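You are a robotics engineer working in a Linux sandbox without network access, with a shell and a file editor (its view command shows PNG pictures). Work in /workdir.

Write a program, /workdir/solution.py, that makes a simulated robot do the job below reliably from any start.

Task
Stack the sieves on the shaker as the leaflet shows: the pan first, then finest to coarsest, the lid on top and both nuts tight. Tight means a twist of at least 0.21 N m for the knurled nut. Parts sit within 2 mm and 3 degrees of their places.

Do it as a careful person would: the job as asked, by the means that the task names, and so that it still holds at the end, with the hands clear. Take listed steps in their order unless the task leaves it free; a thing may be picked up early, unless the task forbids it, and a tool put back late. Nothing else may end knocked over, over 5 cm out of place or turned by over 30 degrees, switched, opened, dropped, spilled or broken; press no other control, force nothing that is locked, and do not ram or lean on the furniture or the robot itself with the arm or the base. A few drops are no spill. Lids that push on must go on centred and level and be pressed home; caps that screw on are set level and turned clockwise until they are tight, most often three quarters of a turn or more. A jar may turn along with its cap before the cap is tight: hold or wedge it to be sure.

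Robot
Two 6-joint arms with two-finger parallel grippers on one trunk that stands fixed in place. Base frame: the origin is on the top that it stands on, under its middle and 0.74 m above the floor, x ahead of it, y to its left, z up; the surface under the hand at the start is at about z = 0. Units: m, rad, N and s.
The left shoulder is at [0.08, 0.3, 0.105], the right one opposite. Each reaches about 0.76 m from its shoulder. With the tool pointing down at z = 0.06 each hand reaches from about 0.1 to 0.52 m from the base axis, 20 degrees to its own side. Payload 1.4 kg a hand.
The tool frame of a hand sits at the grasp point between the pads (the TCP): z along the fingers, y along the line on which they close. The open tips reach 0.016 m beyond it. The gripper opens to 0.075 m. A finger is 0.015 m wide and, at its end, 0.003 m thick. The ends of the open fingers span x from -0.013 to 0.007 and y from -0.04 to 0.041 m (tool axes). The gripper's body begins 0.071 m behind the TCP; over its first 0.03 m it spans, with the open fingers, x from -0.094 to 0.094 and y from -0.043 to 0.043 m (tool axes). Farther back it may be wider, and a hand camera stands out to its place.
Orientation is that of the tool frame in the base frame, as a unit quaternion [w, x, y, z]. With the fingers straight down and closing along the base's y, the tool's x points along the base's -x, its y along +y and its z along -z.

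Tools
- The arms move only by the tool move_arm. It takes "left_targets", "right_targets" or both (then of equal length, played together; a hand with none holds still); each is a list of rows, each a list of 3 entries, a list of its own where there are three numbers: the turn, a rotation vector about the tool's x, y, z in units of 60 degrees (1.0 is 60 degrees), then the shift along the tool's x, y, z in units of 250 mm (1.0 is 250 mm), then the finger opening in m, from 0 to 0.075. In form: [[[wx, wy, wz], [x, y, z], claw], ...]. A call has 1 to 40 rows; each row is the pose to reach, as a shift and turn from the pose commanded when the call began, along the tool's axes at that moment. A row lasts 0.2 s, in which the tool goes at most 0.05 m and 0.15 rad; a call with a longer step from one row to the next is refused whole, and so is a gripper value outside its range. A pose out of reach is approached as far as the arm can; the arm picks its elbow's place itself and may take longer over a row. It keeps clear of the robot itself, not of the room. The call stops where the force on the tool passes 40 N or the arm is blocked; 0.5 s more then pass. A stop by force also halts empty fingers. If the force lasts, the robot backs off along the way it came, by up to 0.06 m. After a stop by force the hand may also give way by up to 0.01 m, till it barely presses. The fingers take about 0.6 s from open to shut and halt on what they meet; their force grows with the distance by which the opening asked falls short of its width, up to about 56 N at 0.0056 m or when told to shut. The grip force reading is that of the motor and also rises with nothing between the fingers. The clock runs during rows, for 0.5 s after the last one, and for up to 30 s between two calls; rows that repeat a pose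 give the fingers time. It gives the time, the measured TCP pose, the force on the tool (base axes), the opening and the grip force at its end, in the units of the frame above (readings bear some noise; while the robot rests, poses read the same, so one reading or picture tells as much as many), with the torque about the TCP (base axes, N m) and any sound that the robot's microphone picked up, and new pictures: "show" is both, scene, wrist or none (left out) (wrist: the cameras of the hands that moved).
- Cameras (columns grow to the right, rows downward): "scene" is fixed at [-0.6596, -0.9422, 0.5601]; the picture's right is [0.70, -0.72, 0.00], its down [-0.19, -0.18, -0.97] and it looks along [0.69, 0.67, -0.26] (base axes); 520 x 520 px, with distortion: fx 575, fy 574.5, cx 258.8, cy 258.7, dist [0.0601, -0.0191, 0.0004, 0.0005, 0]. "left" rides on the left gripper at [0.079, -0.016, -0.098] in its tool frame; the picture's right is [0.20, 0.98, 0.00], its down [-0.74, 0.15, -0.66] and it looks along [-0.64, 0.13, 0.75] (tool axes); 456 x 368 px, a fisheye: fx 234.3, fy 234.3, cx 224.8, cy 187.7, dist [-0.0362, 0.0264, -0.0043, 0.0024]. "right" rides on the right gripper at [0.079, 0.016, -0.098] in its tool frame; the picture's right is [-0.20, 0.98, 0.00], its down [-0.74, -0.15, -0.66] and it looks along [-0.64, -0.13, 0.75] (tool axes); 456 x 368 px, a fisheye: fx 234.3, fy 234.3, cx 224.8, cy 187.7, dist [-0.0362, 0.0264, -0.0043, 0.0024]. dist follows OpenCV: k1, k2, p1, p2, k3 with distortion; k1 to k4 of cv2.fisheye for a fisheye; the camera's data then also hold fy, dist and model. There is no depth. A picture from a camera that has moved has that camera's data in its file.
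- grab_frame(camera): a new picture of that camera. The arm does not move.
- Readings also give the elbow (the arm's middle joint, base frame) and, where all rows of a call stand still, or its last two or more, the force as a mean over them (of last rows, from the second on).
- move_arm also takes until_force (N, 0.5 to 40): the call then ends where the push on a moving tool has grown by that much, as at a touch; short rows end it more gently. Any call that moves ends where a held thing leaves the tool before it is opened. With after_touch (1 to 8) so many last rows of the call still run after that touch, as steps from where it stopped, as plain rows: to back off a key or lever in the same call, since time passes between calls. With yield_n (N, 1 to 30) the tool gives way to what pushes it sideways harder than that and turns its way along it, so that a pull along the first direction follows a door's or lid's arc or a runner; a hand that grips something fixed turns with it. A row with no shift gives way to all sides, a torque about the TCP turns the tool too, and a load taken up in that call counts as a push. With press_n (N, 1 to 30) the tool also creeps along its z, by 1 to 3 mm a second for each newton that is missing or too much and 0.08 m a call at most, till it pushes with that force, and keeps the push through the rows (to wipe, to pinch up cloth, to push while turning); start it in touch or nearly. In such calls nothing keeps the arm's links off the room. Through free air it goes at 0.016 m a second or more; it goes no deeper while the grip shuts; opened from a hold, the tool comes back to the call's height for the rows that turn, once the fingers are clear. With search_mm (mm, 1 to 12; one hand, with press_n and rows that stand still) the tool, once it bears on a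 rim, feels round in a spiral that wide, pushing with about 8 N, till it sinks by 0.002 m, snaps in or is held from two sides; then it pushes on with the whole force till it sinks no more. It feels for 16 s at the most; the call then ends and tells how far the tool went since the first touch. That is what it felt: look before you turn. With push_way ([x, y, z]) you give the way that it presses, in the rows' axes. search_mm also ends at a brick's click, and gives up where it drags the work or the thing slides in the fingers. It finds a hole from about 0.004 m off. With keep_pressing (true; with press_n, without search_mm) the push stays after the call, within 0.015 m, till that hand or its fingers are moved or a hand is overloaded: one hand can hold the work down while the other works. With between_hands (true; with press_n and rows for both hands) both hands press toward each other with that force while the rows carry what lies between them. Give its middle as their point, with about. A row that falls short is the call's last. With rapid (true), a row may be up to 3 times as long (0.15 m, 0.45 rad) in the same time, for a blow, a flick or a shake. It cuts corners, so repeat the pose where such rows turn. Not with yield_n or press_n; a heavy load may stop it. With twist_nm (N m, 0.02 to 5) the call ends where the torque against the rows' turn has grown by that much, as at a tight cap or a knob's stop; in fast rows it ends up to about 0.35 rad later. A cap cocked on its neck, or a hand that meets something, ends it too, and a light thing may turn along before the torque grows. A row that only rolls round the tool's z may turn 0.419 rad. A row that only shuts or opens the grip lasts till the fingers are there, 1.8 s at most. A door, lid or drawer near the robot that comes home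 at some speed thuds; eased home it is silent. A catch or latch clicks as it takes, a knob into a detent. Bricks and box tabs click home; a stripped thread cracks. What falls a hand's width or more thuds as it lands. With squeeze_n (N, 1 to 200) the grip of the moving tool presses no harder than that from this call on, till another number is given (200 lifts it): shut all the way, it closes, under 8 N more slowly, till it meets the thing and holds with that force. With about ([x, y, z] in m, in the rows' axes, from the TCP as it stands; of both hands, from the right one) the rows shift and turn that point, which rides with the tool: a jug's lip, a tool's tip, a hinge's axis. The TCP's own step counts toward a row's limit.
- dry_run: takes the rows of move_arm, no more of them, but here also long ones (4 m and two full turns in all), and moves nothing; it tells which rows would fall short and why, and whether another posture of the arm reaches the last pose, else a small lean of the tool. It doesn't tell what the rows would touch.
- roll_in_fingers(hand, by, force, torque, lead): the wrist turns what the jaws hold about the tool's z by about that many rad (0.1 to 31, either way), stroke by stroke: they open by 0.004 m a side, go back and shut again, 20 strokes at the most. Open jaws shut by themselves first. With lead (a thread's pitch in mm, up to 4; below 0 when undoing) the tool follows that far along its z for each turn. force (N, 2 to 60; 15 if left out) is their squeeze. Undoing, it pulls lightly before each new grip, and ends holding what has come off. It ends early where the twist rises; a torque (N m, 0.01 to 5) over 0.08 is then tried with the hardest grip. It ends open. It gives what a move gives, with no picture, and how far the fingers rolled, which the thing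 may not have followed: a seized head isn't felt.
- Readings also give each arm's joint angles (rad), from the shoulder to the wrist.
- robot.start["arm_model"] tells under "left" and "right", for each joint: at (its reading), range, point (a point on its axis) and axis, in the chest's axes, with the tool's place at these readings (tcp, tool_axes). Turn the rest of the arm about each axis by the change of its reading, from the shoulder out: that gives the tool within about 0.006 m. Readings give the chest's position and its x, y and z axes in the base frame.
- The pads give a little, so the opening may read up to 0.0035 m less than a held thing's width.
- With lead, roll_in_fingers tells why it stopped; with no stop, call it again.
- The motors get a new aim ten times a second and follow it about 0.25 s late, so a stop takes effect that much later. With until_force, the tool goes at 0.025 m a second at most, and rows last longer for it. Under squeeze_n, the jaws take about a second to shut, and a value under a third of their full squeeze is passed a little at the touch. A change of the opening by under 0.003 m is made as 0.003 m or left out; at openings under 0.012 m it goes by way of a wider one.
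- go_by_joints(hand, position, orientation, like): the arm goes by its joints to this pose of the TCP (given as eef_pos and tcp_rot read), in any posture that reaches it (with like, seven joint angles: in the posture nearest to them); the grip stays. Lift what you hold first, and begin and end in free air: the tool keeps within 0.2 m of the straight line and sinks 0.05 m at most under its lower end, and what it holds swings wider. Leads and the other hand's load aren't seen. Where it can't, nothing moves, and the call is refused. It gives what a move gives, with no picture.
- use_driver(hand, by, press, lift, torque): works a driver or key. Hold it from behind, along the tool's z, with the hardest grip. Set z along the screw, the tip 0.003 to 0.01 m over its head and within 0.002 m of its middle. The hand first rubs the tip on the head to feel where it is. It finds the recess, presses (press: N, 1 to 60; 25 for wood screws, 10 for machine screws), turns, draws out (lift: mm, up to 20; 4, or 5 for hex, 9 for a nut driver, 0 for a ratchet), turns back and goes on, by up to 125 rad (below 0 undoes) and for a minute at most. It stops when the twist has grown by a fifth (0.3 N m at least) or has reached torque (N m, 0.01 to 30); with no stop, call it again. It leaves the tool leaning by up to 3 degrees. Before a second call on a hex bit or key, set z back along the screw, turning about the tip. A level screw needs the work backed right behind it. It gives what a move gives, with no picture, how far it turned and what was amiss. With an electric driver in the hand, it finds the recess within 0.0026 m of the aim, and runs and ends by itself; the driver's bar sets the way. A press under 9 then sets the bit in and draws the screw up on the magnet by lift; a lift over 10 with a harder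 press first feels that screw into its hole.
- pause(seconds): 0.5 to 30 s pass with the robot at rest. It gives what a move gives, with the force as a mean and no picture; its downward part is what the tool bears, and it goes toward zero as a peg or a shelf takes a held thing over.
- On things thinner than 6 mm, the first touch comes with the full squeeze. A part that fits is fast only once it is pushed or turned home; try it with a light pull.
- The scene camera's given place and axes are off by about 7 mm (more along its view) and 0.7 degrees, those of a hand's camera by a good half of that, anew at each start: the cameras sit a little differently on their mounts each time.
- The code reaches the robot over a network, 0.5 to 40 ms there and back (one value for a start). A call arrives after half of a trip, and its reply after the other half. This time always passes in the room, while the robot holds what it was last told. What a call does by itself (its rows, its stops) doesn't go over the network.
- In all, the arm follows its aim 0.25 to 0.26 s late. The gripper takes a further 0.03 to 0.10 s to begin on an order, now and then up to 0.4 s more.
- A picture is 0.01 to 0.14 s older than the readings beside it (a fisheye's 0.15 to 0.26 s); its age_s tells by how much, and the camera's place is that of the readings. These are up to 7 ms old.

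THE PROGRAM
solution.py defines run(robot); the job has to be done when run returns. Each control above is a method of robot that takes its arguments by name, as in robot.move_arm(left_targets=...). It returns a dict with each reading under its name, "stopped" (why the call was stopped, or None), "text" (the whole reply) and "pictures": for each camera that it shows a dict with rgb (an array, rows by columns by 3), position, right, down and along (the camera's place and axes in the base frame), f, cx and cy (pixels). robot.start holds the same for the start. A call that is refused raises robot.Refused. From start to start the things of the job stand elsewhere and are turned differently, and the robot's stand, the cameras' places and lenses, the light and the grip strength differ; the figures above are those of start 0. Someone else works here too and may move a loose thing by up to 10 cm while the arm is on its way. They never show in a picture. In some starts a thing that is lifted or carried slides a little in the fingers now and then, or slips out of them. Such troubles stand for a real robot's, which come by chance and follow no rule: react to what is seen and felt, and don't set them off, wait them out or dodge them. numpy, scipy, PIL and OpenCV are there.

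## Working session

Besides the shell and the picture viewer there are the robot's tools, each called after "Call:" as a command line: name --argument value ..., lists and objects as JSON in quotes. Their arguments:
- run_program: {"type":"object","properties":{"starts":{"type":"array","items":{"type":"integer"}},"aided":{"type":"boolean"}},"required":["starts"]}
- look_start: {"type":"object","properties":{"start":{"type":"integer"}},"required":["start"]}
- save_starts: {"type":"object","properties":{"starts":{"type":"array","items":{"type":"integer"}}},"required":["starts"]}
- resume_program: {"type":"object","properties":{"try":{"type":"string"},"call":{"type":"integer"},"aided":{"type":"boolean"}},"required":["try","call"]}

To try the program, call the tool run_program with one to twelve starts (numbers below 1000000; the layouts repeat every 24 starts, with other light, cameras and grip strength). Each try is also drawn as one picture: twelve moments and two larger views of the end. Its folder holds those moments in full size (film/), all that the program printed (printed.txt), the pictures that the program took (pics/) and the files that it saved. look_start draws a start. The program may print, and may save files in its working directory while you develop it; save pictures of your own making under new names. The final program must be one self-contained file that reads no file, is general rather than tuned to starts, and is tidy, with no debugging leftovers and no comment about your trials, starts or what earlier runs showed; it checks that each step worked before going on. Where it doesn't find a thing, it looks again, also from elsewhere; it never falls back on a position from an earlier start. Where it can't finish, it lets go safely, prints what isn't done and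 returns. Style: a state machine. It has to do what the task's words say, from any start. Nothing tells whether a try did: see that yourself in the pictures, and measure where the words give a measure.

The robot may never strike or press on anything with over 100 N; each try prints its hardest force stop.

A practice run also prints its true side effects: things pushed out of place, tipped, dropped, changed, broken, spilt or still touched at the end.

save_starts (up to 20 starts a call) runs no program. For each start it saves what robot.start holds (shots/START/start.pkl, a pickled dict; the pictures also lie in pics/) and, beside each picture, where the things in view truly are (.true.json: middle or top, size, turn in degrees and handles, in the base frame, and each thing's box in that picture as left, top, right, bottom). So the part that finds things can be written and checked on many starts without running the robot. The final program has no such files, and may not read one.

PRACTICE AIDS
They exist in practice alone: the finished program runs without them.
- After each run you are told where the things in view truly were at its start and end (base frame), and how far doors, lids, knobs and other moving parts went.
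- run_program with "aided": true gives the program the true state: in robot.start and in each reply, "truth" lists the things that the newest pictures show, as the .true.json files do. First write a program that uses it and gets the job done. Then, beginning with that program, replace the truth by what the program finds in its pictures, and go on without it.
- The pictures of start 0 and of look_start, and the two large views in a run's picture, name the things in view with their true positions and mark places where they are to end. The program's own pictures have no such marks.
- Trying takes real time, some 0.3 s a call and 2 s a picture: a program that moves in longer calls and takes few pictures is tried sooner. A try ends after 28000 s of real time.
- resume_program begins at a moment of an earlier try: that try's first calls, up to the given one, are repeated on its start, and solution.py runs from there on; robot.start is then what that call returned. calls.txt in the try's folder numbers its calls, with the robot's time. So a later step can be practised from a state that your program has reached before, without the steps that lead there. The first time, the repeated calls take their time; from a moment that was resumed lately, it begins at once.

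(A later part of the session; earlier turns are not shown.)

Call:
run_program --starts '[24,25,28,36,39,40,42,43,44,45,46,47]' --aided true

```text
start 24: the program ran to its end; ended at 788 s after 264 calls; force stops 0; side effects: none; picture: runs/026_start24/film.png
truly, at the start (base frame, m): sieve pan middle [0.405, -0.407, 0.017], turned 177.0 degrees; blue sieve middle [0.236, 0.183, 0.017], turned -61.0 degrees; green sieve middle [0.299, -0.246, 0.017], turned -84.0 degrees; yellow sieve middle [0.392, 0.381, 0.017], turned -91.0 degrees; red sieve middle [0.248, 0.393, 0.017], turned -2.0 degrees; black sieve middle [0.432, 0.231, 0.017], turned -131.0 degrees; clamp lid middle [0.486, -0.186, 0.019], turned 100.0 degrees; knurled nut middle [0.3, -0.147, 0.008], turned -75.0 degrees; knurled nut middle [0.25, 0.032, 0.008], turned -48.0 degrees; leaflet middle [0.67, 0.312, 0.133], turned -90.0 degrees
truly, at the end (base frame, m): sieve pan middle [0.368, 0.01, 0.064], turned -159.0 degrees; blue sieve middle [0.368, 0.01, 0.09], turned -108.0 degrees; green sieve middle [0.368, 0.01, 0.116], turned 15.0 degrees; yellow sieve middle [0.368, 0.01, 0.142], turned -100.0 degrees; red sieve middle [0.368, 0.01, 0.168], turned -135.0 degrees; black sieve middle [0.368, 0.01, 0.194], turned -129.0 degrees; clamp lid middle [0.374, -0.177, 0.019], turned 88.0 degrees; knurled nut middle [0.3, -0.147, 0.008], turned -75.0 degrees; knurled nut middle [0.25, 0.032, 0.008], turned -48.0 degrees
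The pan is in its place.
The blue sieve is in its place.
The green sieve is in its place.
Setback in carry: dropped on purpose.
The yellow sieve is in its place.
The red sieve is in its place.
The black sieve is in its place.
Setback in carry: dropped on purpose.
Setback in approach: there is no clear way.
Setback in approach: there is no clear way.
Setback in approach: there is no clear way.
Setback in approach: there is no clear way.
Setback in approach: there is no clear way.
Setback in approach: there is no clear way.
Setback in approach: there is no clear way.
Setback in approach: there is no clear way.
Setback in approach: there is no clear way.
Setback in approach: there is no clear way.
Setback in approach: there is no clear way.
Setback in approach: there is no clear way.
Setback in approach: there is no clear way.
Setback in approach: there is no clear way.
Setback in approach: there is no clear way.
Setback in approach: there is no clear way.
Setback in approach: there is no clear way.
Setback in approach: there is no clear way.
Setback in approach: there is no clear way.
Setback in approach: there is no clear way.
Setback in approach: there is no clear way.
Setback in approach: there is no clear way.
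Setback in approach: there is no clear way.
Not done: the lid is not in its place; the first nut is not in its place; the second nut is not in its place; the first nut is not tight; the second nut is not tight.

start 25: the program ran to its end; ended at 1769 s after 673 calls; force stops 0; side effects: nest nut0 was dropped, not set down; nest red was dropped, not set down; picture: runs/026_start25/film.png
truly, at the start (base frame, m): sieve pan middle [0.277, -0.16, 0.017], turned 97.0 degrees; blue sieve middle [0.207, 0.26, 0.017], turned -32.0 degrees; green sieve middle [0.122, 0.091, 0.017], turned 18.0 degrees; yellow sieve middle [0.392, 0.524, 0.017], turned 145.0 degrees; red sieve middle [0.177, 0.436, 0.017], turned -62.0 degrees; black sieve middle [0.378, 0.327, 0.017], turned -45.0 degrees; clamp lid middle [0.5, -0.142, 0.019], turned -25.0 degrees; knurled nut middle [0.194, -0.037, 0.008], turned -60.0 degrees; knurled nut middle [0.333, -0.051, 0.008], turned -33.0 degrees; leaflet middle [0.67, 0.419, 0.133], turned -91.0 degrees
truly, at the end (base frame, m): sieve pan middle [0.368, 0.11, 0.064], turned 155.0 degrees; blue sieve middle [0.368, 0.111, 0.09], turned -172.0 degrees; green sieve middle [0.368, 0.11, 0.116], turned -88.0 degrees; yellow sieve middle [0.368, 0.11, 0.142], turned 67.0 degrees; red sieve middle [0.369, 0.109, 0.168], turned 126.0 degrees; black sieve middle [0.368, 0.11, 0.194], turned -44.0 degrees; clamp lid middle [0.368, 0.11, 0.224], turned -89.0 degrees; knurled nut middle [0.368, 0.18, 0.242], turned 26.0 degrees; knurled nut middle [0.368, 0.04, 0.242], turned 9.0 degrees
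The pan is in its place.
Setback in carry: stopped in row 17 (right hand): the held thing left the tool; the commanded pose is now the measured one.
The blue sieve is in its place.
The green sieve is in its place.
The yellow sieve is in its place.
Setback in carry: dropped on purpose.
The red sieve is in its place.
Setback in carry: dropped on purpose.
The black sieve is in its place.
Setback in carry: dropped on purpose.
The lid is in its place.
Setback in lift: stopped in row 7 (left hand): the held thing left the tool; the commanded pose is now the measured one.
Setback in carry: dropped on purpose.
Setback in set_down: stopped in row 5 (left hand): the held thing left the tool; the commanded pose is now the measured one.
Setback in carry: dropped on purpose.
Setback in lift: stopped in row 8 (left hand): the held thing left the tool; the commanded pose is now the measured one.
Setback in lift: stopped in row 8 (right hand): the held thing left the tool; the commanded pose is now the measured one.
Setback in carry: stopped in row 15 (left hand): the held thing left the tool; the commanded pose is now the measured one.
Setback in carry: dropped on purpose.
Setback in carry: dropped on purpose.
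The first nut is in its place.
The second nut is in its place.
Not done: the first nut is not tight; the second nut is not tight.

start 28: the program ran to its end; ended at 1200 s after 495 calls; force stops 0; side effects: nest nut1 on the floor; nest nut1 was dropped, not set down; nest nut0 was dropped, not set down; picture: runs/026_start28/film.png
truly, at the start (base frame, m): sieve pan middle [0.168, -0.097, 0.017], turned 109.0 degrees; blue sieve middle [0.309, 0.394, 0.017], turned -56.0 degrees; green sieve middle [0.149, 0.13, 0.017], turned 102.0 degrees; yellow sieve middle [0.478, 0.401, 0.017], turned 99.0 degrees; red sieve middle [0.191, 0.568, 0.017], turned -112.0 degrees; black sieve middle [0.538, 0.22, 0.017], turned -121.0 degrees; clamp lid middle [0.422, -0.118, 0.019], turned 180.0 degrees; knurled nut middle [0.156, 0.253, 0.008], turned 82.0 degrees; knurled nut middle [0.298, 0.499, 0.008], turned 179.0 degrees; leaflet middle [0.667, 0.54, 0.133], turned -90.0 degrees
truly, at the end (base frame, m): sieve pan middle [0.368, 0.21, 0.064], turned 159.0 degrees; blue sieve middle [0.368, 0.21, 0.09], turned -75.0 degrees; green sieve middle [0.368, 0.21, 0.116], turned -105.0 degrees; yellow sieve middle [0.368, 0.21, 0.142], turned 58.0 degrees; red sieve middle [0.368, 0.21, 0.168], turned 82.0 degrees; black sieve middle [0.368, 0.21, 0.194], turned -88.0 degrees; clamp lid middle [0.367, 0.21, 0.224], turned -90.0 degrees; knurled nut middle [0.368, 0.14, 0.242], turned -43.0 degrees
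The pan is in its place.
The blue sieve is in its place.
The green sieve is in its place.
The yellow sieve is in its place.
Setback in lift: stopped in row 6 (left hand): the held thing left the tool; the commanded pose is now the measured one.
The red sieve is in its place.
The black sieve is in its place.
The lid is in its place.
Setback in lift: stopped in row 7 (left hand): the held thing left the tool; the commanded pose is now the measured one.
Setback in carry: dropped on purpose.
Setback in carry: dropped on purpose.
Setback in carry: dropped on purpose.
Setback in carry: stopped in row 18 (right hand): the held thing left the tool; the commanded pose is now the measured one.
The first nut is in its place.
The second nut is nowhere to be seen.
Not done: the second nut is not in its place; the first nut is not tight; the second nut is not tight.

start 36: the program ran to its end; ended at 1073 s after 414 calls; force stops 0; side effects: none; picture: runs/026_start36/film.png
truly, at the start (base frame, m): sieve pan middle [0.353, -0.238, 0.017], turned -180.0 degrees; blue sieve middle [0.208, 0.447, 0.017], turned -44.0 degrees; green sieve middle [0.307, 0.014, 0.017], turned 152.0 degrees; yellow sieve middle [0.417, 0.597, 0.017], turned 112.0 degrees; red sieve middle [0.165, 0.609, 0.017], turned -123.0 degrees; black sieve middle [0.374, 0.422, 0.017], turned 73.0 degrees; clamp lid middle [0.494, -0.102, 0.019], turned 8.0 degrees; knurled nut middle [0.227, 0.281, 0.008], turned 108.0 degrees; knurled nut middle [0.141, 0.166, 0.008], turned 111.0 degrees
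truly, at the end (base frame, m): sieve pan middle [0.368, 0.21, 0.064], turned -178.0 degrees; blue sieve middle [0.368, 0.21, 0.09], turned -173.0 degrees; green sieve middle [0.369, 0.21, 0.116], turned 154.0 degrees; yellow sieve middle [0.368, 0.21, 0.142], turned 53.0 degrees; red sieve middle [0.368, 0.21, 0.168], turned 64.0 degrees; black sieve middle [0.368, 0.21, 0.194], turned 31.0 degrees; clamp lid middle [0.367, 0.21, 0.224], turned 90.0 degrees; knurled nut middle [0.368, 0.28, 0.242], turned 114.0 degrees; knurled nut middle [0.32, 0.152, 0.054], turned 1.0 degrees
The pan is in its place.
The blue sieve is in its place.
The green sieve is in its place.
The yellow sieve is in its place.
The red sieve is in its place.
The black sieve is in its place.
Setback in carry: dropped on purpose.
The lid is in its place.
Setback in carry: dropped on purpose.
Setback in carry: dropped on purpose.
Setback in carry: dropped on purpose.
The first nut is in its place.
The second nut is nowhere to be seen.
Not done: the second nut is not in its place; the first nut is not tight; the second nut is not tight.

start 39: the program ran to its end; ended at 2400 s after 824 calls; force stops 0; side effects: none; picture: runs/026_start39/film.png
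truly, at the start (base frame, m): sieve pan middle [0.237, -0.051, 0.017], turned 95.0 degrees; blue sieve middle [0.131, 0.462, 0.017], turned 83.0 degrees; green sieve middle [0.294, 0.113, 0.017], turned 5.0 degrees; yellow sieve middle [0.411, 0.534, 0.017], turned 11.0 degrees; black sieve middle [0.529, 0.354, 0.017], turned 180.0 degrees; clamp lid middle [0.459, 0.08, 0.019], turned -101.0 degrees; knurled nut middle [0.175, 0.312, 0.008], turned 168.0 degrees; knurled nut middle [0.21, 0.203, 0.008], turned -179.0 degrees
truly, at the end (base frame, m): sieve pan middle [0.368, 0.31, 0.064], turned 171.0 degrees; blue sieve middle [0.368, 0.31, 0.09], turned -74.0 degrees; green sieve middle [0.368, 0.31, 0.116], turned 40.0 degrees; yellow sieve middle [0.368, 0.31, 0.142], turned 25.0 degrees; red sieve middle [0.369, 0.31, 0.168], turned -124.0 degrees; black sieve middle [0.368, 0.31, 0.194], turned -107.0 degrees; clamp lid middle [0.367, 0.31, 0.224], turned -90.0 degrees; knurled nut middle [0.205, 0.474, 0.008], turned 108.0 degrees; knurled nut middle [0.313, 0.226, 0.054], turned 148.0 degrees
Setback in carry: dropped on purpose.
The pan is in its place.
The blue sieve is in its place.
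The green sieve is in its place.
Setback in carry: dropped on purpose.
The yellow sieve is in its place.
The red sieve is in its place.
Setback in carry: dropped on purpose.
There is no way to bring the black sieve to its place.
The black sieve is in its place.
Setback in carry: dropped on purpose.
The lid is in its place.
Setback in carry: dropped on purpose.
Setback in carry: dropped on purpose.
Setback in carry: dropped on purpose.
There is no way to bring the first nut to its place.
There is no way to bring the first nut to its place.
There is no way to bring the first nut to its place.
There is no way to bring the first nut to its place.
There is no way to bring the first nut to its place.
There is no way to bring the first nut to its place.
There is no way to bring the first nut to its place.
There is no way to bring the first nut to its place.
Not done: the first nut is not in its place; the second nut is not in its place; the first nut is not tight; the second nut is not tight.

start 40: the program ran to its end; ended at 487 s after 131 calls; force stops 0; side effects: none; picture: runs/026_start40/film.png
truly, at the start (base frame, m): sieve pan middle [0.23, -0.358, 0.017], turned -20.0 degrees; blue sieve middle [0.204, 0.103, 0.017], turned 134.0 degrees; green sieve middle [0.163, -0.161, 0.017], turned -102.0 degrees; yellow sieve middle [0.449, 0.26, 0.017], turned -19.0 degrees; red sieve middle [0.268, 0.285, 0.017], turned -14.0 degrees; black sieve middle [0.481, 0.081, 0.017], turned -14.0 degrees; clamp lid middle [0.495, -0.376, 0.019], turned 139.0 degrees; knurled nut middle [0.493, -0.1, 0.008], turned -122.0 degrees; knurled nut middle [0.339, -0.237, 0.008], turned -119.0 degrees; leaflet middle [0.667, 0.24, 0.133], turned -90.0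 degrees
truly, at the end (base frame, m): sieve pan middle [0.368, -0.09, 0.064], turned 118.0 degrees; blue sieve middle [0.367, -0.09, 0.09], turned 76.0 degrees; green sieve middle [0.211, -0.115, 0.017], turned -55.0 degrees; yellow sieve middle [0.449, 0.26, 0.017], turned -19.0 degrees; red sieve middle [0.268, 0.285, 0.017], turned -14.0 degrees; black sieve middle [0.481, 0.081, 0.017], turned -14.0 degrees; clamp lid middle [0.495, -0.376, 0.019], turned 139.0 degrees; knurled nut middle [0.493, -0.1, 0.008], turned -122.0 degrees; knurled nut middle [0.339, -0.237, 0.008], turned -119.0 degrees
The pan is in its place.
The blue sieve is in its place.
Setback in lift: stopped in row 7 (left hand): the held thing left the tool; the commanded pose is now the measured one.
Setback in carry: dropped on purpose.
Setback in approach: there is no clear way.
Setback in approach: there is no clear way.
Setback in approach: there is no clear way.
Setback in approach: there is no clear way.
Setback in approach: there is no clear way.
Setback in approach: there is no clear way.
Setback in approach: there is no clear way.
Setback in approach: there is no clear way.
Setback in approach: there is no clear way.
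Setback in approach: there is no clear way.
Setback in approach: there is no clear way.
Setback in approach: there is no clear way.
Setback in approach: there is no clear way.
Setback in approach: there is no clear way.
Setback in approach: there is no clear way.
Setback in approach: there is no clear way.
Setback in approach: there is no clear way.
Setback in approach: there is no clear way.
Setback in approach: there is no clear way.
Setback in approach: there is no clear way.
Setback in approach: there is no clear way.
Setback in approach: there is no clear way.
Not done: the green sieve is not in its place; the yellow sieve is not in its place; the red sieve is not in its place; the black sieve is not in its place; the lid is not in its place; the first nut is not in its place; the second nut is not in its place; the first nut is not tight; the second nut is not tight.

start 42: the program ran to its end; ended at 1064 s after 308 calls; force stops 0; side effects: none; picture: runs/026_start42/film.png
truly, at the start (base frame, m): sieve pan middle [0.285, -0.371, 0.017], turned 101.0 degrees; blue sieve middle [0.231, 0.12, 0.017], turned -10.0 degrees; green sieve middle [0.391, -0.19, 0.017], turned -83.0 degrees; yellow sieve middle [0.444, 0.366, 0.017], turned 51.0 degrees; red sieve middle [0.267, 0.298, 0.017], turned 125.0 degrees; black sieve middle [0.438, 0.199, 0.017], turned -61.0 degrees; clamp lid middle [0.565, -0.179, 0.019], turned -59.0 degrees; knurled nut middle [0.493, 0.042, 0.008], turned -126.0 degrees; knurled nut middle [0.193, -0.111, 0.008], turned 110.0 degrees; leaflet middle [0.642, 0.346, 0.133], turned -91.0 degrees
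truly, at the end (base frame, m): sieve pan middle [0.368, 0.01, 0.064], turned -155.0 degrees; blue sieve middle [0.368, 0.01, 0.09], turned -9.0 degrees; green sieve middle [0.368, 0.01, 0.116], turned -94.0 degrees; yellow sieve middle [0.368, 0.01, 0.142], turned 42.0 degrees; red sieve middle [0.368, 0.01, 0.168], turned 5.0 degrees; black sieve middle [0.369, 0.009, 0.194], turned -57.0 degrees; clamp lid middle [0.558, -0.185, 0.019], turned -71.0 degrees; knurled nut middle [0.493, 0.042, 0.008], turned -126.0 degrees; knurled nut middle [0.193, -0.111, 0.008], turned 110.0 degrees
The pan is in its place.
The blue sieve is in its place.
Setback in lift: stopped in row 8 (right hand): the held thing left the tool; the commanded pose is now the measured one.
Setback in lift: stopped in row 9 (right hand): the held thing left the tool; the commanded pose is now the measured one.
The green sieve is in its place.
Setback in lift: stopped in row 7 (left hand): the held thing left the tool; the commanded pose is now the measured one.
The yellow sieve is in its place.
The red sieve is in its place.
Setback in lift: stopped in row 6 (left hand): the held thing left the tool; the commanded pose is now the measured one.
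Setback in carry: dropped on purpose.
The black sieve is in its place.
Setback in lift: stopped in row 7 (right hand): the held thing left the tool; the commanded pose is now the measured one.
Setback in lift: stopped in row 9 (right hand): the held thing left the tool; the commanded pose is now the measured one.
Setback in approach: there is no clear way.
Setback in approach: there is no clear way.
Setback in approach: there is no clear way.
Setback in approach: there is no clear way.
Setback in approach: there is no clear way.
Setback in approach: there is no clear way.
Setback in approach: there is no clear way.
Setback in approach: there is no clear way.
Setback in approach: there is no clear way.
Setback in approach: there is no clear way.
Setback in approach: there is no clear way.
Setback in approach: there is no clear way.
Setback in approach: there is no clear way.
Setback in approach: there is no clear way.
Setback in approach: there is no clear way.
Setback in approach: there is no clear way.
Setback in approach: there is no clear way.
Setback in approach: there is no clear way.
Setback in approach: there is no clear way.
Setback in approach: there is no clear way.
Setback in approach: there is no clear way.
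Setback in approach: there is no clear way.
Not done: the lid is not in its place; the first nut is not in its place; the second nut is not in its place; the first nut is not tight; the second nut is not tight.

start 43: the program ran to its end; ended at 1088 s after 462 calls; force stops 0; side effects: none; picture: runs/026_start43/film.png
truly, at the start (base frame, m): sieve pan middle [0.269, -0.37, 0.017], turned -60.0 degrees; blue sieve middle [0.299, 0.187, 0.017], turned -15.0 degrees; green sieve middle [0.381, -0.2, 0.017], turned -170.0 degrees; yellow sieve middle [0.49, 0.384, 0.017], turned 99.0 degrees; red sieve middle [0.239, 0.422, 0.017], turned 26.0 degrees; black sieve middle [0.489, 0.238, 0.017], turned -91.0 degrees; clamp lid middle [0.581, -0.254, 0.019], turned 35.0 degrees; knurled nut middle [0.172, 0.059, 0.008], turned 160.0 degrees; knurled nut middle [0.143, 0.162, 0.008], turned 78.0 degrees; leaflet middle [0.667, 0.399, 0.133], turned -91.0 degrees
truly, at the end (base frame, m): sieve pan middle [0.369, 0.01, 0.064], turned 48.0 degrees; blue sieve middle [0.369, 0.01, 0.09], turned -9.0 degrees; green sieve middle [0.369, 0.01, 0.116], turned -173.0 degrees; yellow sieve middle [0.368, 0.01, 0.142], turned 26.0 degrees; red sieve middle [0.368, 0.01, 0.168], turned -116.0 degrees; black sieve middle [0.368, 0.01, 0.194], turned -89.0 degrees; clamp lid middle [0.368, 0.01, 0.224], turned 90.0 degrees; knurled nut middle [0.368, -0.06, 0.242], turned 91.0 degrees; knurled nut middle [0.368, 0.08, 0.242], turned -167.0 degrees
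Setback in carry: dropped on purpose.
The pan is in its place.
Setback in carry: dropped on purpose.
The blue sieve is in its place.
The green sieve is in its place.
Setback in carry: dropped on purpose.
The yellow sieve is in its place.
The red sieve is in its place.
The black sieve is in its place.
The lid is in its place.
Setback in carry: dropped on purpose.
Setback in carry: dropped on purpose.
The first nut is in its place.
Setback in carry: dropped on purpose.
Setback in carry: dropped on purpose.
The second nut is in its place.
Not done: the first nut is not tight; the second nut is not tight.

start 44: the program ran to its end; ended at 1158 s after 503 calls; force stops 0; side effects: none; picture: runs/026_start44/film.png
truly, at the start (base frame, m): sieve pan middle [0.264, -0.26, 0.017], turned 147.0 degrees; blue sieve middle [0.506, 0.114, 0.017], turned -135.0 degrees; green sieve middle [0.272, -0.078, 0.017], turned 13.0 degrees; yellow sieve middle [0.453, 0.493, 0.017], turned -151.0 degrees; red sieve middle [0.169, 0.462, 0.017], turned 33.0 degrees; black sieve middle [0.381, 0.327, 0.017], turned -15.0 degrees; clamp lid middle [0.458, -0.195, 0.019], turned 117.0 degrees; knurled nut middle [0.157, 0.02, 0.008], turned -97.0 degrees; knurled nut middle [0.178, 0.079, 0.008], turned 1.0 degrees; leaflet middle [0.661, 0.432, 0.133], turned -90.0 degrees
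truly, at the end (base frame, m): sieve pan middle [0.368, 0.11, 0.064], turned -124.0 degrees; blue sieve middle [0.368, 0.11, 0.09], turned -38.0 degrees; green sieve middle [0.368, 0.11, 0.116], turned 12.0 degrees; yellow sieve middle [0.368, 0.11, 0.142], turned 154.0 degrees; red sieve middle [0.367, 0.11, 0.168], turned -140.0 degrees; black sieve middle [0.368, 0.11, 0.194], turned -12.0 degrees; clamp lid middle [0.368, 0.11, 0.224], turned 90.0 degrees; knurled nut middle [0.368, 0.18, 0.242], turned 121.0 degrees; knurled nut middle [0.368, 0.04, 0.242], turned -65.0 degrees
The pan is in its place.
The blue sieve is in its place.
The green sieve is in its place.
The yellow sieve is in its place.
The red sieve is in its place.
Setback in carry: dropped on purpose.
The black sieve is in its place.
The lid is in its place.
Setback in carry: dropped on purpose.
Setback in carry: dropped on purpose.
Setback in carry: dropped on purpose.
Setback in carry: dropped on purpose.
The second nut is in its place.
The first nut is in its place.
Not done: the first nut is not tight; the second nut is not tight.

start 45: the program ran to its end; ended at 1025 s after 253 calls; force stops 0; side effects: none; picture: runs/026_start45/film.png
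truly, at the start (base frame, m): sieve pan middle [0.165, -0.464, 0.017], turned 70.0 degrees; blue sieve middle [0.157, -0.065, 0.017], turned -162.0 degrees; green sieve middle [0.298, -0.297, 0.017], turned 167.0 degrees; yellow sieve middle [0.39, 0.352, 0.017], turned -54.0 degrees; red sieve middle [0.295, 0.146, 0.017], turned 176.0 degrees; black sieve middle [0.451, 0.074, 0.017], turned 81.0 degrees; clamp lid middle [0.529, -0.267, 0.019], turned -157.0 degrees; knurled nut middle [0.512, -0.03, 0.008], turned -45.0 degrees; knurled nut middle [0.227, -0.2, 0.008], turned -108.0 degrees; leaflet middle [0.631, 0.255, 0.133], turned -88.0 degrees
truly, at the end (base frame, m): sieve pan middle [0.368, -0.09, 0.064], turned -86.0 degrees; blue sieve middle [0.368, -0.09, 0.09], turned -172.0 degrees; green sieve middle [0.368, -0.09, 0.116], turned -125.0 degrees; yellow sieve middle [0.367, -0.09, 0.142], turned 178.0 degrees; red sieve middle [0.368, -0.09, 0.168], turned 174.0 degrees; black sieve middle [0.369, 0.084, 0.017], turned 88.0 degrees; clamp lid middle [0.529, -0.267, 0.019], turned -157.0 degrees; knurled nut middle [0.512, -0.03, 0.008], turned -45.0 degrees; knurled nut middle [0.227, -0.2, 0.008], turned -108.0 degrees
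Setback in carry: dropped on purpose.
The pan is in its place.
Setback in carry: dropped on purpose.
The blue sieve is in its place.
The green sieve is in its place.
The yellow sieve is in its place.
The red sieve is in its place.
Setback in carry: dropped on purpose.
Setback in approach: there is no clear way.
Setback in approach: there is no clear way.
Setback in approach: there is no clear way.
Setback in approach: there is no clear way.
Setback in approach: there is no clear way.
Setback in approach: there is no clear way.
Setback in approach: there is no clear way.
Setback in approach: there is no clear way.
Setback in approach: there is no clear way.
Setback in approach: there is no clear way.
Setback in approach: there is no clear way.
Setback in approach: there is no clear way.
Setback in approach: there is no clear way.
Setback in approach: there is no clear way.
Setback in approach: there is no clear way.
Setback in approach: there is no clear way.
Setback in approach: there is no clear way.
Setback in approach: there is no clear way.
Setback in approach: there is no clear way.
Setback in approach: there is no clear way.
Setback in approach: there is no clear way.
Setback in approach: there is no clear way.
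Setback in approach: there is no clear way.
Not done: the black sieve is not in its place; the lid is not in its place; the first nut is not in its place; the second nut is not in its place; the first nut is not tight; the second nut is not tight.

start 46: the program ran to its end; ended at 5561 s after 2618 calls; force stops 1, the hardest at 40 N; side effects: none; picture: runs/026_start46/film.png
truly, at the start (base frame, m): sieve pan middle [0.243, -0.232, 0.017], turned -134.0 degrees; blue sieve middle [0.212, 0.239, 0.017], turned -71.0 degrees; green sieve middle [0.186, -0.016, 0.017], turned 95.0 degrees; yellow sieve middle [0.454, 0.468, 0.017], turned -171.0 degrees; red sieve middle [0.21, 0.415, 0.017], turned -31.0 degrees; black sieve middle [0.424, 0.312, 0.017], turned 46.0 degrees; clamp lid middle [0.424, -0.199, 0.019], turned 123.0 degrees; knurled nut middle [0.162, 0.079, 0.008], turned -44.0 degrees; knurled nut middle [0.515, -0.02, 0.008], turned 73.0 degrees; leaflet middle [0.664, 0.419, 0.133], turned -89.0 degrees
truly, at the end (base frame, m): sieve pan middle [0.368, 0.11, 0.064], turned -37.0 degrees; blue sieve middle [0.368, 0.111, 0.09], turned -172.0 degrees; green sieve middle [0.527, 0.076, 0.03], turned 141.0 degrees; yellow sieve middle [0.19, 0.198, 0.017], turned -128.0 degrees; red sieve middle [0.21, 0.415, 0.017], turned -31.0 degrees; black sieve middle [0.424, 0.312, 0.017], turned 46.0 degrees; clamp lid middle [0.424, -0.199, 0.019], turned 123.0 degrees; knurled nut middle [0.162, 0.079, 0.008], turned -52.0 degrees; knurled nut middle [0.515, -0.019, 0.008], turned 72.0 degrees
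The pan is in its place.
The blue sieve is in its place.
Setback in carry: dropped on purpose.
Setback in take: the fingers missed the green sieve.
Setback in carry: stopped in row 13 (right hand): the held thing left the tool; the commanded pose is now the measured one.
The green sieve is in its place.
Setback in line_up: the yellow sieve could not be lined up.
Setback in line_up: the yellow sieve could not be lined up.
Setback in line_up: the yellow sieve could not be lined up.
Setback in line_up: the yellow sieve could not be lined up.
Setback in line_up: the yellow sieve could not be lined up.
Setback in line_up: the yellow sieve could not be lined up.
Setback in lift: stopped in row 6 (left hand): the held thing left the tool; the commanded pose is now the measured one.
Not done: the yellow sieve is not in its place; the red sieve is not in its place; the black sieve is not in its place; the lid is not in its place; the first nut is not in its place; the second nut is not in its place; the first nut is not tight; the second nut is not tight.

start 47: the program ran to its end; ended at 1008 s after 259 calls; force stops 0; side effects: none; picture: runs/026_start47/film.png
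truly, at the start (base frame, m): sieve pan middle [0.291, -0.409, 0.017], turned 144.0 degrees; blue sieve middle [0.197, 0.197, 0.017], turned 19.0 degrees; green sieve middle [0.121, -0.115, 0.017], turned 154.0 degrees; yellow sieve middle [0.475, 0.391, 0.017], turned 100.0 degrees; red sieve middle [0.211, 0.366, 0.017], turned 52.0 degrees; black sieve middle [0.495, 0.089, 0.017], turned -84.0 degrees; clamp lid middle [0.569, -0.167, 0.019], turned 78.0 degrees; knurled nut middle [0.242, -0.141, 0.008], turned -159.0 degrees; knurled nut middle [0.24, -0.088, 0.008], turned 92.0 degrees; leaflet middle [0.67, 0.334, 0.133], turned -89.0 degrees
truly, at the end (base frame, m): sieve pan middle [0.368, 0.01, 0.064], turned -117.0 degrees; blue sieve middle [0.368, 0.01, 0.09], turned -66.0 degrees; green sieve middle [0.368, 0.01, 0.116], turned -100.0 degrees; yellow sieve middle [0.368, 0.01, 0.142], turned -8.0 degrees; red sieve middle [0.368, 0.011, 0.168], turned -89.0 degrees; black sieve middle [0.319, 0.281, 0.017], turned -97.0 degrees; clamp lid middle [0.569, -0.167, 0.019], turned 78.0 degrees; knurled nut middle [0.242, -0.141, 0.008], turned -159.0 degrees; knurled nut middle [0.24, -0.088, 0.008], turned 92.0 degrees
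The pan is in its place.
The blue sieve is in its place.
Setback in carry: dropped on purpose.
The green sieve is in its place.
The yellow sieve is in its place.
Setback in carry: dropped on purpose.
The red sieve is in its place.
Setback in carry: dropped on purpose.
Setback in approach: there is no clear way.
Setback in approach: there is no clear way.
Setback in approach: there is no clear way.
Setback in approach: there is no clear way.
Setback in approach: there is no clear way.
Setback in approach: there is no clear way.
Setback in approach: there is no clear way.
Setback in approach: there is no clear way.
Setback in approach: there is no clear way.
Setback in approach: there is no clear way.
Setback in approach: there is no clear way.
Setback in approach: there is no clear way.
Setback in approach: there is no clear way.
Setback in approach: there is no clear way.
Setback in approach: there is no clear way.
Setback in approach: there is no clear way.
Setback in approach: there is no clear way.
Setback in approach: there is no clear way.
Setback in approach: there is no clear way.
Setback in approach: there is no clear way.
Setback in approach: there is no clear way.
Setback in approach: there is no clear way.
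Setback in approach: there is no clear way.
Not done: the black sieve is not in its place; the lid is not in its place; the first nut is not in its place; the second nut is not in its place; the first nut is not tight; the second nut is not tight.
```

```bash
cd /workdir; for s in 24 40 42 45 47; do echo "== $s"; n=$(grep -n "no clear way" runs/026_start$s/notes.txt | head -1 | cut -d: -f1); sed -n "$((n-13)),$((n+6))p" runs/026_start$s/notes.txt | cut -c1-220; done
```

```text
== 24
 548.0 > lift #229
 550.3 look75 r lid:0.65/0 blu:0.86/0 gre:0.81/0 bla:0.93/1 yel:0.90/0 red:0.86/0 sha:0.81/0   | true [ 0.482 -0.187  0.082] yaw 100.0 tilt 1
 550.3 > carry #231
 554.6 DROP lid from [ 0.3741 -0.1819  0.2079]
 555.8 SOUND heard: thud
 557.7 LANDED [([0.374, -0.177, 0.019], 0)]
 557.7 EXC Setback('dropped on purpose')
 557.7 > recover #236
 558.8 > retreat #237
 560.7 look76 r bla:0.79/1 red:0.80/1 yel:0.80/0 gre:0.74/0 blu:0.78/0 sha:0.81/1 lid:0.64/1   | true [ 0.374 -0.177  0.019] yaw 88.0 tilt 0
 560.7 > choose #239
 560.7 > approach #239 lid left tilt 0.45 h 0.52->-2.09 ease 0.79 0 [ 0.18 -0.08]
 588.9 look77 r    | true [ 0.374 -0.177  0.019] yaw 88.0 tilt 0
 588.9 EXC Setback('there is no clear way')
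 588.9 > recover #241
 588.9 > retreat #241
 588.9 look78 l    | true [ 0.374 -0.177  0.019] yaw 88.0 tilt 0
 588.9 > choose #242
 588.9 > approach #242 lid left tilt 0.45 h 0.52->-2.09 ease 0.79 0 [ 0.18 -0.08]
 588.9 EXC Setback('there is no clear way')
== 40
 237.8 > lift #95
 240.2 look31 l gre:0.66/1   | true [ 0.164 -0.162  0.08 ] yaw -98.0 tilt 0
 240.2 > carry #97
 243.1 DROP green sieve from [ 0.252  -0.1039  0.1268]
 247.0 still held
 250.3 LANDED [([0.211, -0.115, 0.017], 0)]
 250.3 EXC Setback('dropped on purpose')
 250.3 > recover #104
 251.2 > retreat #105
 253.2 look32 l blu:0.87/5 lid:0.67/2 sec:0.85/2 sha:0.90/4 gre:0.70/2   | true [ 0.211 -0.115  0.017] yaw -55.0 tilt 0
 253.2 > choose #107
 253.2 > approach #107 green sieve right tilt 0.62 h 2.18->1.13 ease 0.79 0 None
 276.5 look33 l red:0.84/4 yel:0.81/2   | true [ 0.211 -0.115  0.017] yaw -55.0 tilt 0
 276.5 EXC Setback('there is no clear way')
 276.5 > recover #109
 276.5 > retreat #109
 276.5 look34 r lid:0.70/1 sec:0.87/0   | true [ 0.211 -0.115  0.017] yaw -55.0 tilt 0
 276.5 > choose #110
 276.5 > approach #110 green sieve right tilt 0.62 h 2.18->1.13 ease 0.79 0 None
 276.5 EXC Setback('there is no clear way')
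== 42
 716.9 > choose #272
 716.9 > approach #272 lid right tilt 0.84 h 0.96->0.52 ease 1.00 0 None
 749.7 look83 r lid:0.81/2 fir:0.64/1 blu:0.89/0 gre:0.79/1 yel:0.82/0 red:0.78/0 bla:0.86/0   | true [ 0.567 -0.182  0.019] yaw -65.0 tilt 0
 749.7 > take #274
 756.6 look84 r lid:0.80/1 blu:0.82/2 gre:0.77/0 yel:0.76/0 red:0.68/0 sha:0.51/1 LOST {'first nut'}  | true [ 0.567 -0.182  0.019] yaw -65.0 tilt 0
 762.8 > lift #279
 765.2 STOPPED stopped in row 9 (right hand): the held thing left the tool; the commanded pose is now the measured one [ 0.5722 -0.178   0.126   0.9558  0.8673]
 765.2 EXC Setback('stopped in row 9 (right hand): the held thing left the tool; the commanded pose is now the measured one')
 765.2 > recover #280
 767.1 > retreat #282
 769.0 look85 r gre:0.79/1 yel:0.86/0 lid:0.66/3 fir:0.84/0   | true [ 0.558 -0.185  0.019] yaw -71.0 tilt 0
 769.0 > choose #284
 769.0 > approach #284 lid right tilt 0.84 h 1.13->-0.09 ease 0.71 0 [ 0.42 -0.2 ]
 769.0 EXC Setback('there is no clear way')
 769.0 > recover #284
 769.0 > retreat #284
 769.0 look86 r lid:0.68/4 fir:0.53/3 yel:0.50/1   | true [ 0.558 -0.185  0.019] yaw -71.0 tilt 0
 769.0 > choose #285
 769.0 > approach #285 lid left tilt -0.10 h 0.87->-2.71 ease 0.53 0 [0.18 0.08]
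 830.0 look87 r    | true [ 0.558 -0.185  0.019] yaw -71.0 tilt 0
== 45
 571.8 look69 l bla:0.75/1 gre:0.88/1 blu:0.89/0 yel:0.89/0 sha:0.87/1 red:0.83/1   | true [0.452 0.075 0.088] yaw 82.0 tilt 1
 571.8 > carry #218
 575.3 DROP black sieve from [0.3746 0.0654 0.1336]
 578.7 still held
 579.9 SOUND heard: thud
 582.0 LANDED [([0.369, 0.084, 0.017], 0)]
 582.0 EXC Setback('dropped on purpose')
 582.0 > recover #225
 582.9 > retreat #226
 584.8 look70 l yel:0.85/1 gre:0.80/2 blu:0.86/1 red:0.83/1 sha:0.85/5 fir:0.89/0 lid:0.69/0 bla:0.63/3 sec:0.89/0   | true [0.369 0.084 0.017] yaw 88.0 tilt 0
 584.8 > choose #228
 584.8 > approach #228 black sieve right tilt -0.20 h 1.92->-0.52 ease 0.56 0 [ 0.14 -0.04]
 617.3 look71 l    | true [0.369 0.084 0.017] yaw 88.0 tilt 0
 617.3 EXC Setback('there is no clear way')
 617.3 > recover #230
 617.3 > retreat #230
 617.3 look72 r lid:0.83/3   | true [0.369 0.084 0.017] yaw 88.0 tilt 0
 617.3 > choose #231
 617.3 > approach #231 black sieve right tilt -0.20 h 1.92->-0.52 ease 0.56 0 [ 0.14 -0.04]
 617.3 EXC Setback('there is no clear way')
== 47
 584.7 look70 l bla:0.74/4 lid:0.78/0   | true [0.496 0.088 0.083] yaw -84.0 tilt 1
 584.7 > carry #224
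 590.8 DROP black sieve from [0.3387 0.2662 0.0994]
 594.1 still held
 595.0 SOUND heard: thud
 597.1 LANDED [([0.319, 0.281, 0.017], 0)]
 597.1 EXC Setback('dropped on purpose')
 597.1 > recover #231
 598.0 > retreat #232
 600.0 look71 l red:0.69/2 gre:0.82/2 blu:0.90/0 sha:0.87/4 yel:0.86/1 bla:0.64/2   | true [0.319 0.281 0.017] yaw -97.0 tilt 0
 600.0 > choose #234
 600.0 > approach #234 black sieve right tilt -0.20 h 1.40->-1.40 ease 0.39 0 [ 0.34 -0.2 ]
 631.5 look72 l    | true [0.319 0.281 0.017] yaw -97.0 tilt 0
 631.5 EXC Setback('there is no clear way')
 631.5 > recover #236
 631.5 > retreat #236
 631.5 look73 r    | true [0.319 0.281 0.017] yaw -97.0 tilt 0
 631.5 > choose #237
 631.5 > approach #237 black sieve right tilt -0.20 h 1.40->-1.40 ease 0.39 0 [ 0.34 -0.2 ]
 631.5 EXC Setback('there is no clear way')
```

```bash
cd /workdir; grep -h -A3 "DROP " runs/026_*/notes.txt | grep -E "DROP |LANDED" | cut -c1-160
```

```text
 277.9 DROP yellow sieve from [0.3046 0.1788 0.1569]
 284.5 LANDED [([0.295, 0.182, 0.017], 0)]
 554.6 DROP lid from [ 0.3741 -0.1819  0.2079]
 557.7 LANDED [([0.374, -0.177, 0.019], 0)]
 426.4 DROP red sieve from [0.1964 0.3658 0.1091]
 433.1 LANDED [([0.196, 0.369, 0.017], 0)]
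 530.6 DROP black sieve from [0.3769 0.3241 0.0705]
 538.3 LANDED [([0.376, 0.328, 0.017], 0)]
 700.8 DROP lid from [ 0.4163 -0.1172  0.0623]
 704.7 LANDED [([0.42, -0.11, 0.019], 0)]
 945.3 DROP second nut from [0.313  0.0068 0.2518]
 948.4 LANDED [([0.337, -0.221, 0.008], 180), ([0.362, -0.022, 0.008], 180)]
1254.6 DROP second nut from [0.2212 0.2005 0.0705]
1258.2 LANDED [([0.222, 0.203, 0.008], 0)]
1482.3 DROP first nut from [0.2974 0.3576 0.1559]
1485.1 LANDED [([0.297, 0.36, 0.008], 0), ([0.223, -0.024, 0.014], 90)]
1542.1 DROP first nut from [0.3173 0.2718 0.1916]
1545.2 LANDED [([0.317, 0.274, 0.008], 0), ([0.223, -0.024, 0.014], 90)]
 791.5 DROP first nut from [0.2962 0.3751 0.173 ]
 794.2 LANDED [([0.217, 0.242, 0.008], 0), ([0.288, 0.376, 0.008], 0)]
 826.1 DROP second nut from [0.2992 0.1804 0.2426]
 828.8 LANDED [([0.201, 0.182, 0.008], 180), ([0.288, 0.376, 0.008], 0)]
 871.5 DROP first nut from [0.322  0.3119 0.2397]
 874.3 LANDED [([0.201, 0.182, 0.008], 180), ([0.094, 0.657, -0.725], 86)]
 493.9 DROP lid from [ 0.5001 -0.0976  0.0576]
 498.1 LANDED [([0.492, -0.099, 0.019], 0)]
 739.6 DROP first nut from [0.2805 0.2744 0.1699]
 742.7 LANDED [([0.274, 0.274, 0.008], 0), ([0.141, 0.166, 0.008], 0)]
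 843.5 DROP second nut from [0.3287 0.1555 0.2636]
 846.3 LANDED [([0.274, 0.274, 0.008], 0), ([0.32, 0.152, 0.054], 0)]
 878.7 DROP first nut from [0.2806 0.2757 0.0705]
 882.6 LANDED [([0.275, 0.275, 0.008], 0), ([0.32, 0.152, 0.054], 0)]
  70.1 DROP pan from [0.2531 0.0431 0.0725]
  76.7 LANDED [([0.24, 0.046, 0.035], 23)]
 338.1 DROP yellow sieve from [0.3009 0.4547 0.1515]
 344.3 LANDED [([0.296, 0.51, 0.017], 0)]
 540.9 DROP black sieve from [0.5315 0.3536 0.0683]
 549.6 LANDED [([0.529, 0.354, 0.017], 0)]
 933.4 DROP lid from [0.3921 0.1057 0.1068]
 936.1 LANDED [([0.376, 0.11, 0.019], 0)]
1081.4 DROP first nut from [0.2122 0.2047 0.0703]
1084.8 LANDED [([0.175, 0.312, 0.008], 0), ([0.209, 0.204, 0.008], 0)]
1119.0 DROP first nut from [0.3181 0.2285 0.2392]
1121.7 LANDED [([0.175, 0.312, 0.008], 0), ([0.313, 0.226, 0.054], 0)]
1208.1 DROP second nut from [0.1823 0.4795 0.0683]
1211.0 LANDED [([0.205, 0.474, 0.008], 180), ([0.313, 0.226, 0.054], 0)]
 243.1 DROP green sieve from [ 0.252  -0.1039  0.1268]
 250.3 LANDED [([0.211, -0.115, 0.017], 0)]
 561.7 DROP black sieve from [0.4396 0.207  0.0682]
 570.0 LANDED [([0.443, 0.2, 0.017], 0)]
  78.0 DROP pan from [ 0.2744 -0.2663  0.073 ]
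  84.9 LANDED [([0.276, -0.266, 0.017], 0)]
 234.9 DROP blue sieve from [0.2984 0.1905 0.07  ]
 241.8 LANDED [([0.297, 0.188, 0.017], 0)]
 419.4 DROP yellow sieve from [0.4911 0.3863 0.0675]
 428.0 LANDED [([0.494, 0.392, 0.017], 0)]
 745.6 DROP first nut from [0.1736 0.0589 0.0679]
 749.2 LANDED [([0.172, 0.059, 0.008], 0), ([0.143, 0.162, 0.008], 0)]
 785.4 DROP first nut from [0.183  0.054  0.0857]
 788.2 LANDED [([0.18, 0.052, 0.008], 0), ([0.143, 0.162, 0.008], 0)]
 886.6 DROP second nut from [0.3042 0.0941 0.235 ]
 889.6 LANDED [([0.368, -0.06, 0.242], 0), ([0.275, 0.094, 0.008], 180)]
1019.1 DROP second nut from [0.303  0.0922 0.2173]
1021.9 LANDED [([0.368, -0.06, 0.242], 0), ([0.279, 0.161, 0.008], 0)]
 414.1 DROP black sieve from [0.3796 0.3269 0.0684]
 422.7 LANDED [([0.38, 0.328, 0.017], 0)]
 604.7 DROP first nut from [0.1964 0.073  0.0942]
 607.5 LANDED [([0.157, 0.02, 0.008], 0), ([0.195, 0.075, 0.008], 0)]
 641.6 DROP first nut from [0.2633 0.0572 0.1888]
 644.4 LANDED [([0.157, 0.02, 0.008], 0), ([0.269, 0.084, 0.008], 180)]
 671.1 DROP second nut from [0.1572 0.0175 0.068 ]
 674.6 LANDED [([0.122, -0.007, 0.008], 180), ([0.269, 0.084, 0.008], 180)]
 825.4 DROP second nut from [0.1798 0.1592 0.069 ]
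 828.6 LANDED [([0.182, 0.172, 0.008], 180), ([0.269, 0.084, 0.008], 180)]
  67.2 DROP pan from [ 0.1934 -0.4011  0.0747]
  73.9 LANDED [([0.205, -0.369, 0.017], 0)]
 228.9 DROP blue sieve from [ 0.2275 -0.0597  0.0998]
 235.7 LANDED [([0.221, -0.059, 0.017], 0)]
 575.3 DROP black sieve from [0.3746 0.0654 0.1336]
 582.0 LANDED [([0.369, 0.084, 0.017], 0)]
 229.3 DROP green sieve from [0.2729 0.1021 0.1471]
 236.0 LANDED [([0.158, 0.106, 0.017], 180)]
 243.1 DROP green sieve from [ 0.1154 -0.116   0.0689]
 250.3 LANDED [([0.122, -0.114, 0.017], 0)]
 437.4 DROP red sieve from [0.2322 0.2328 0.1312]
 444.2 LANDED [([0.253, 0.232, 0.017], 0)]
 590.8 DROP black sieve from [0.3387 0.2662 0.0994]
 597.1 LANDED [([0.319, 0.281, 0.017], 0)]
```

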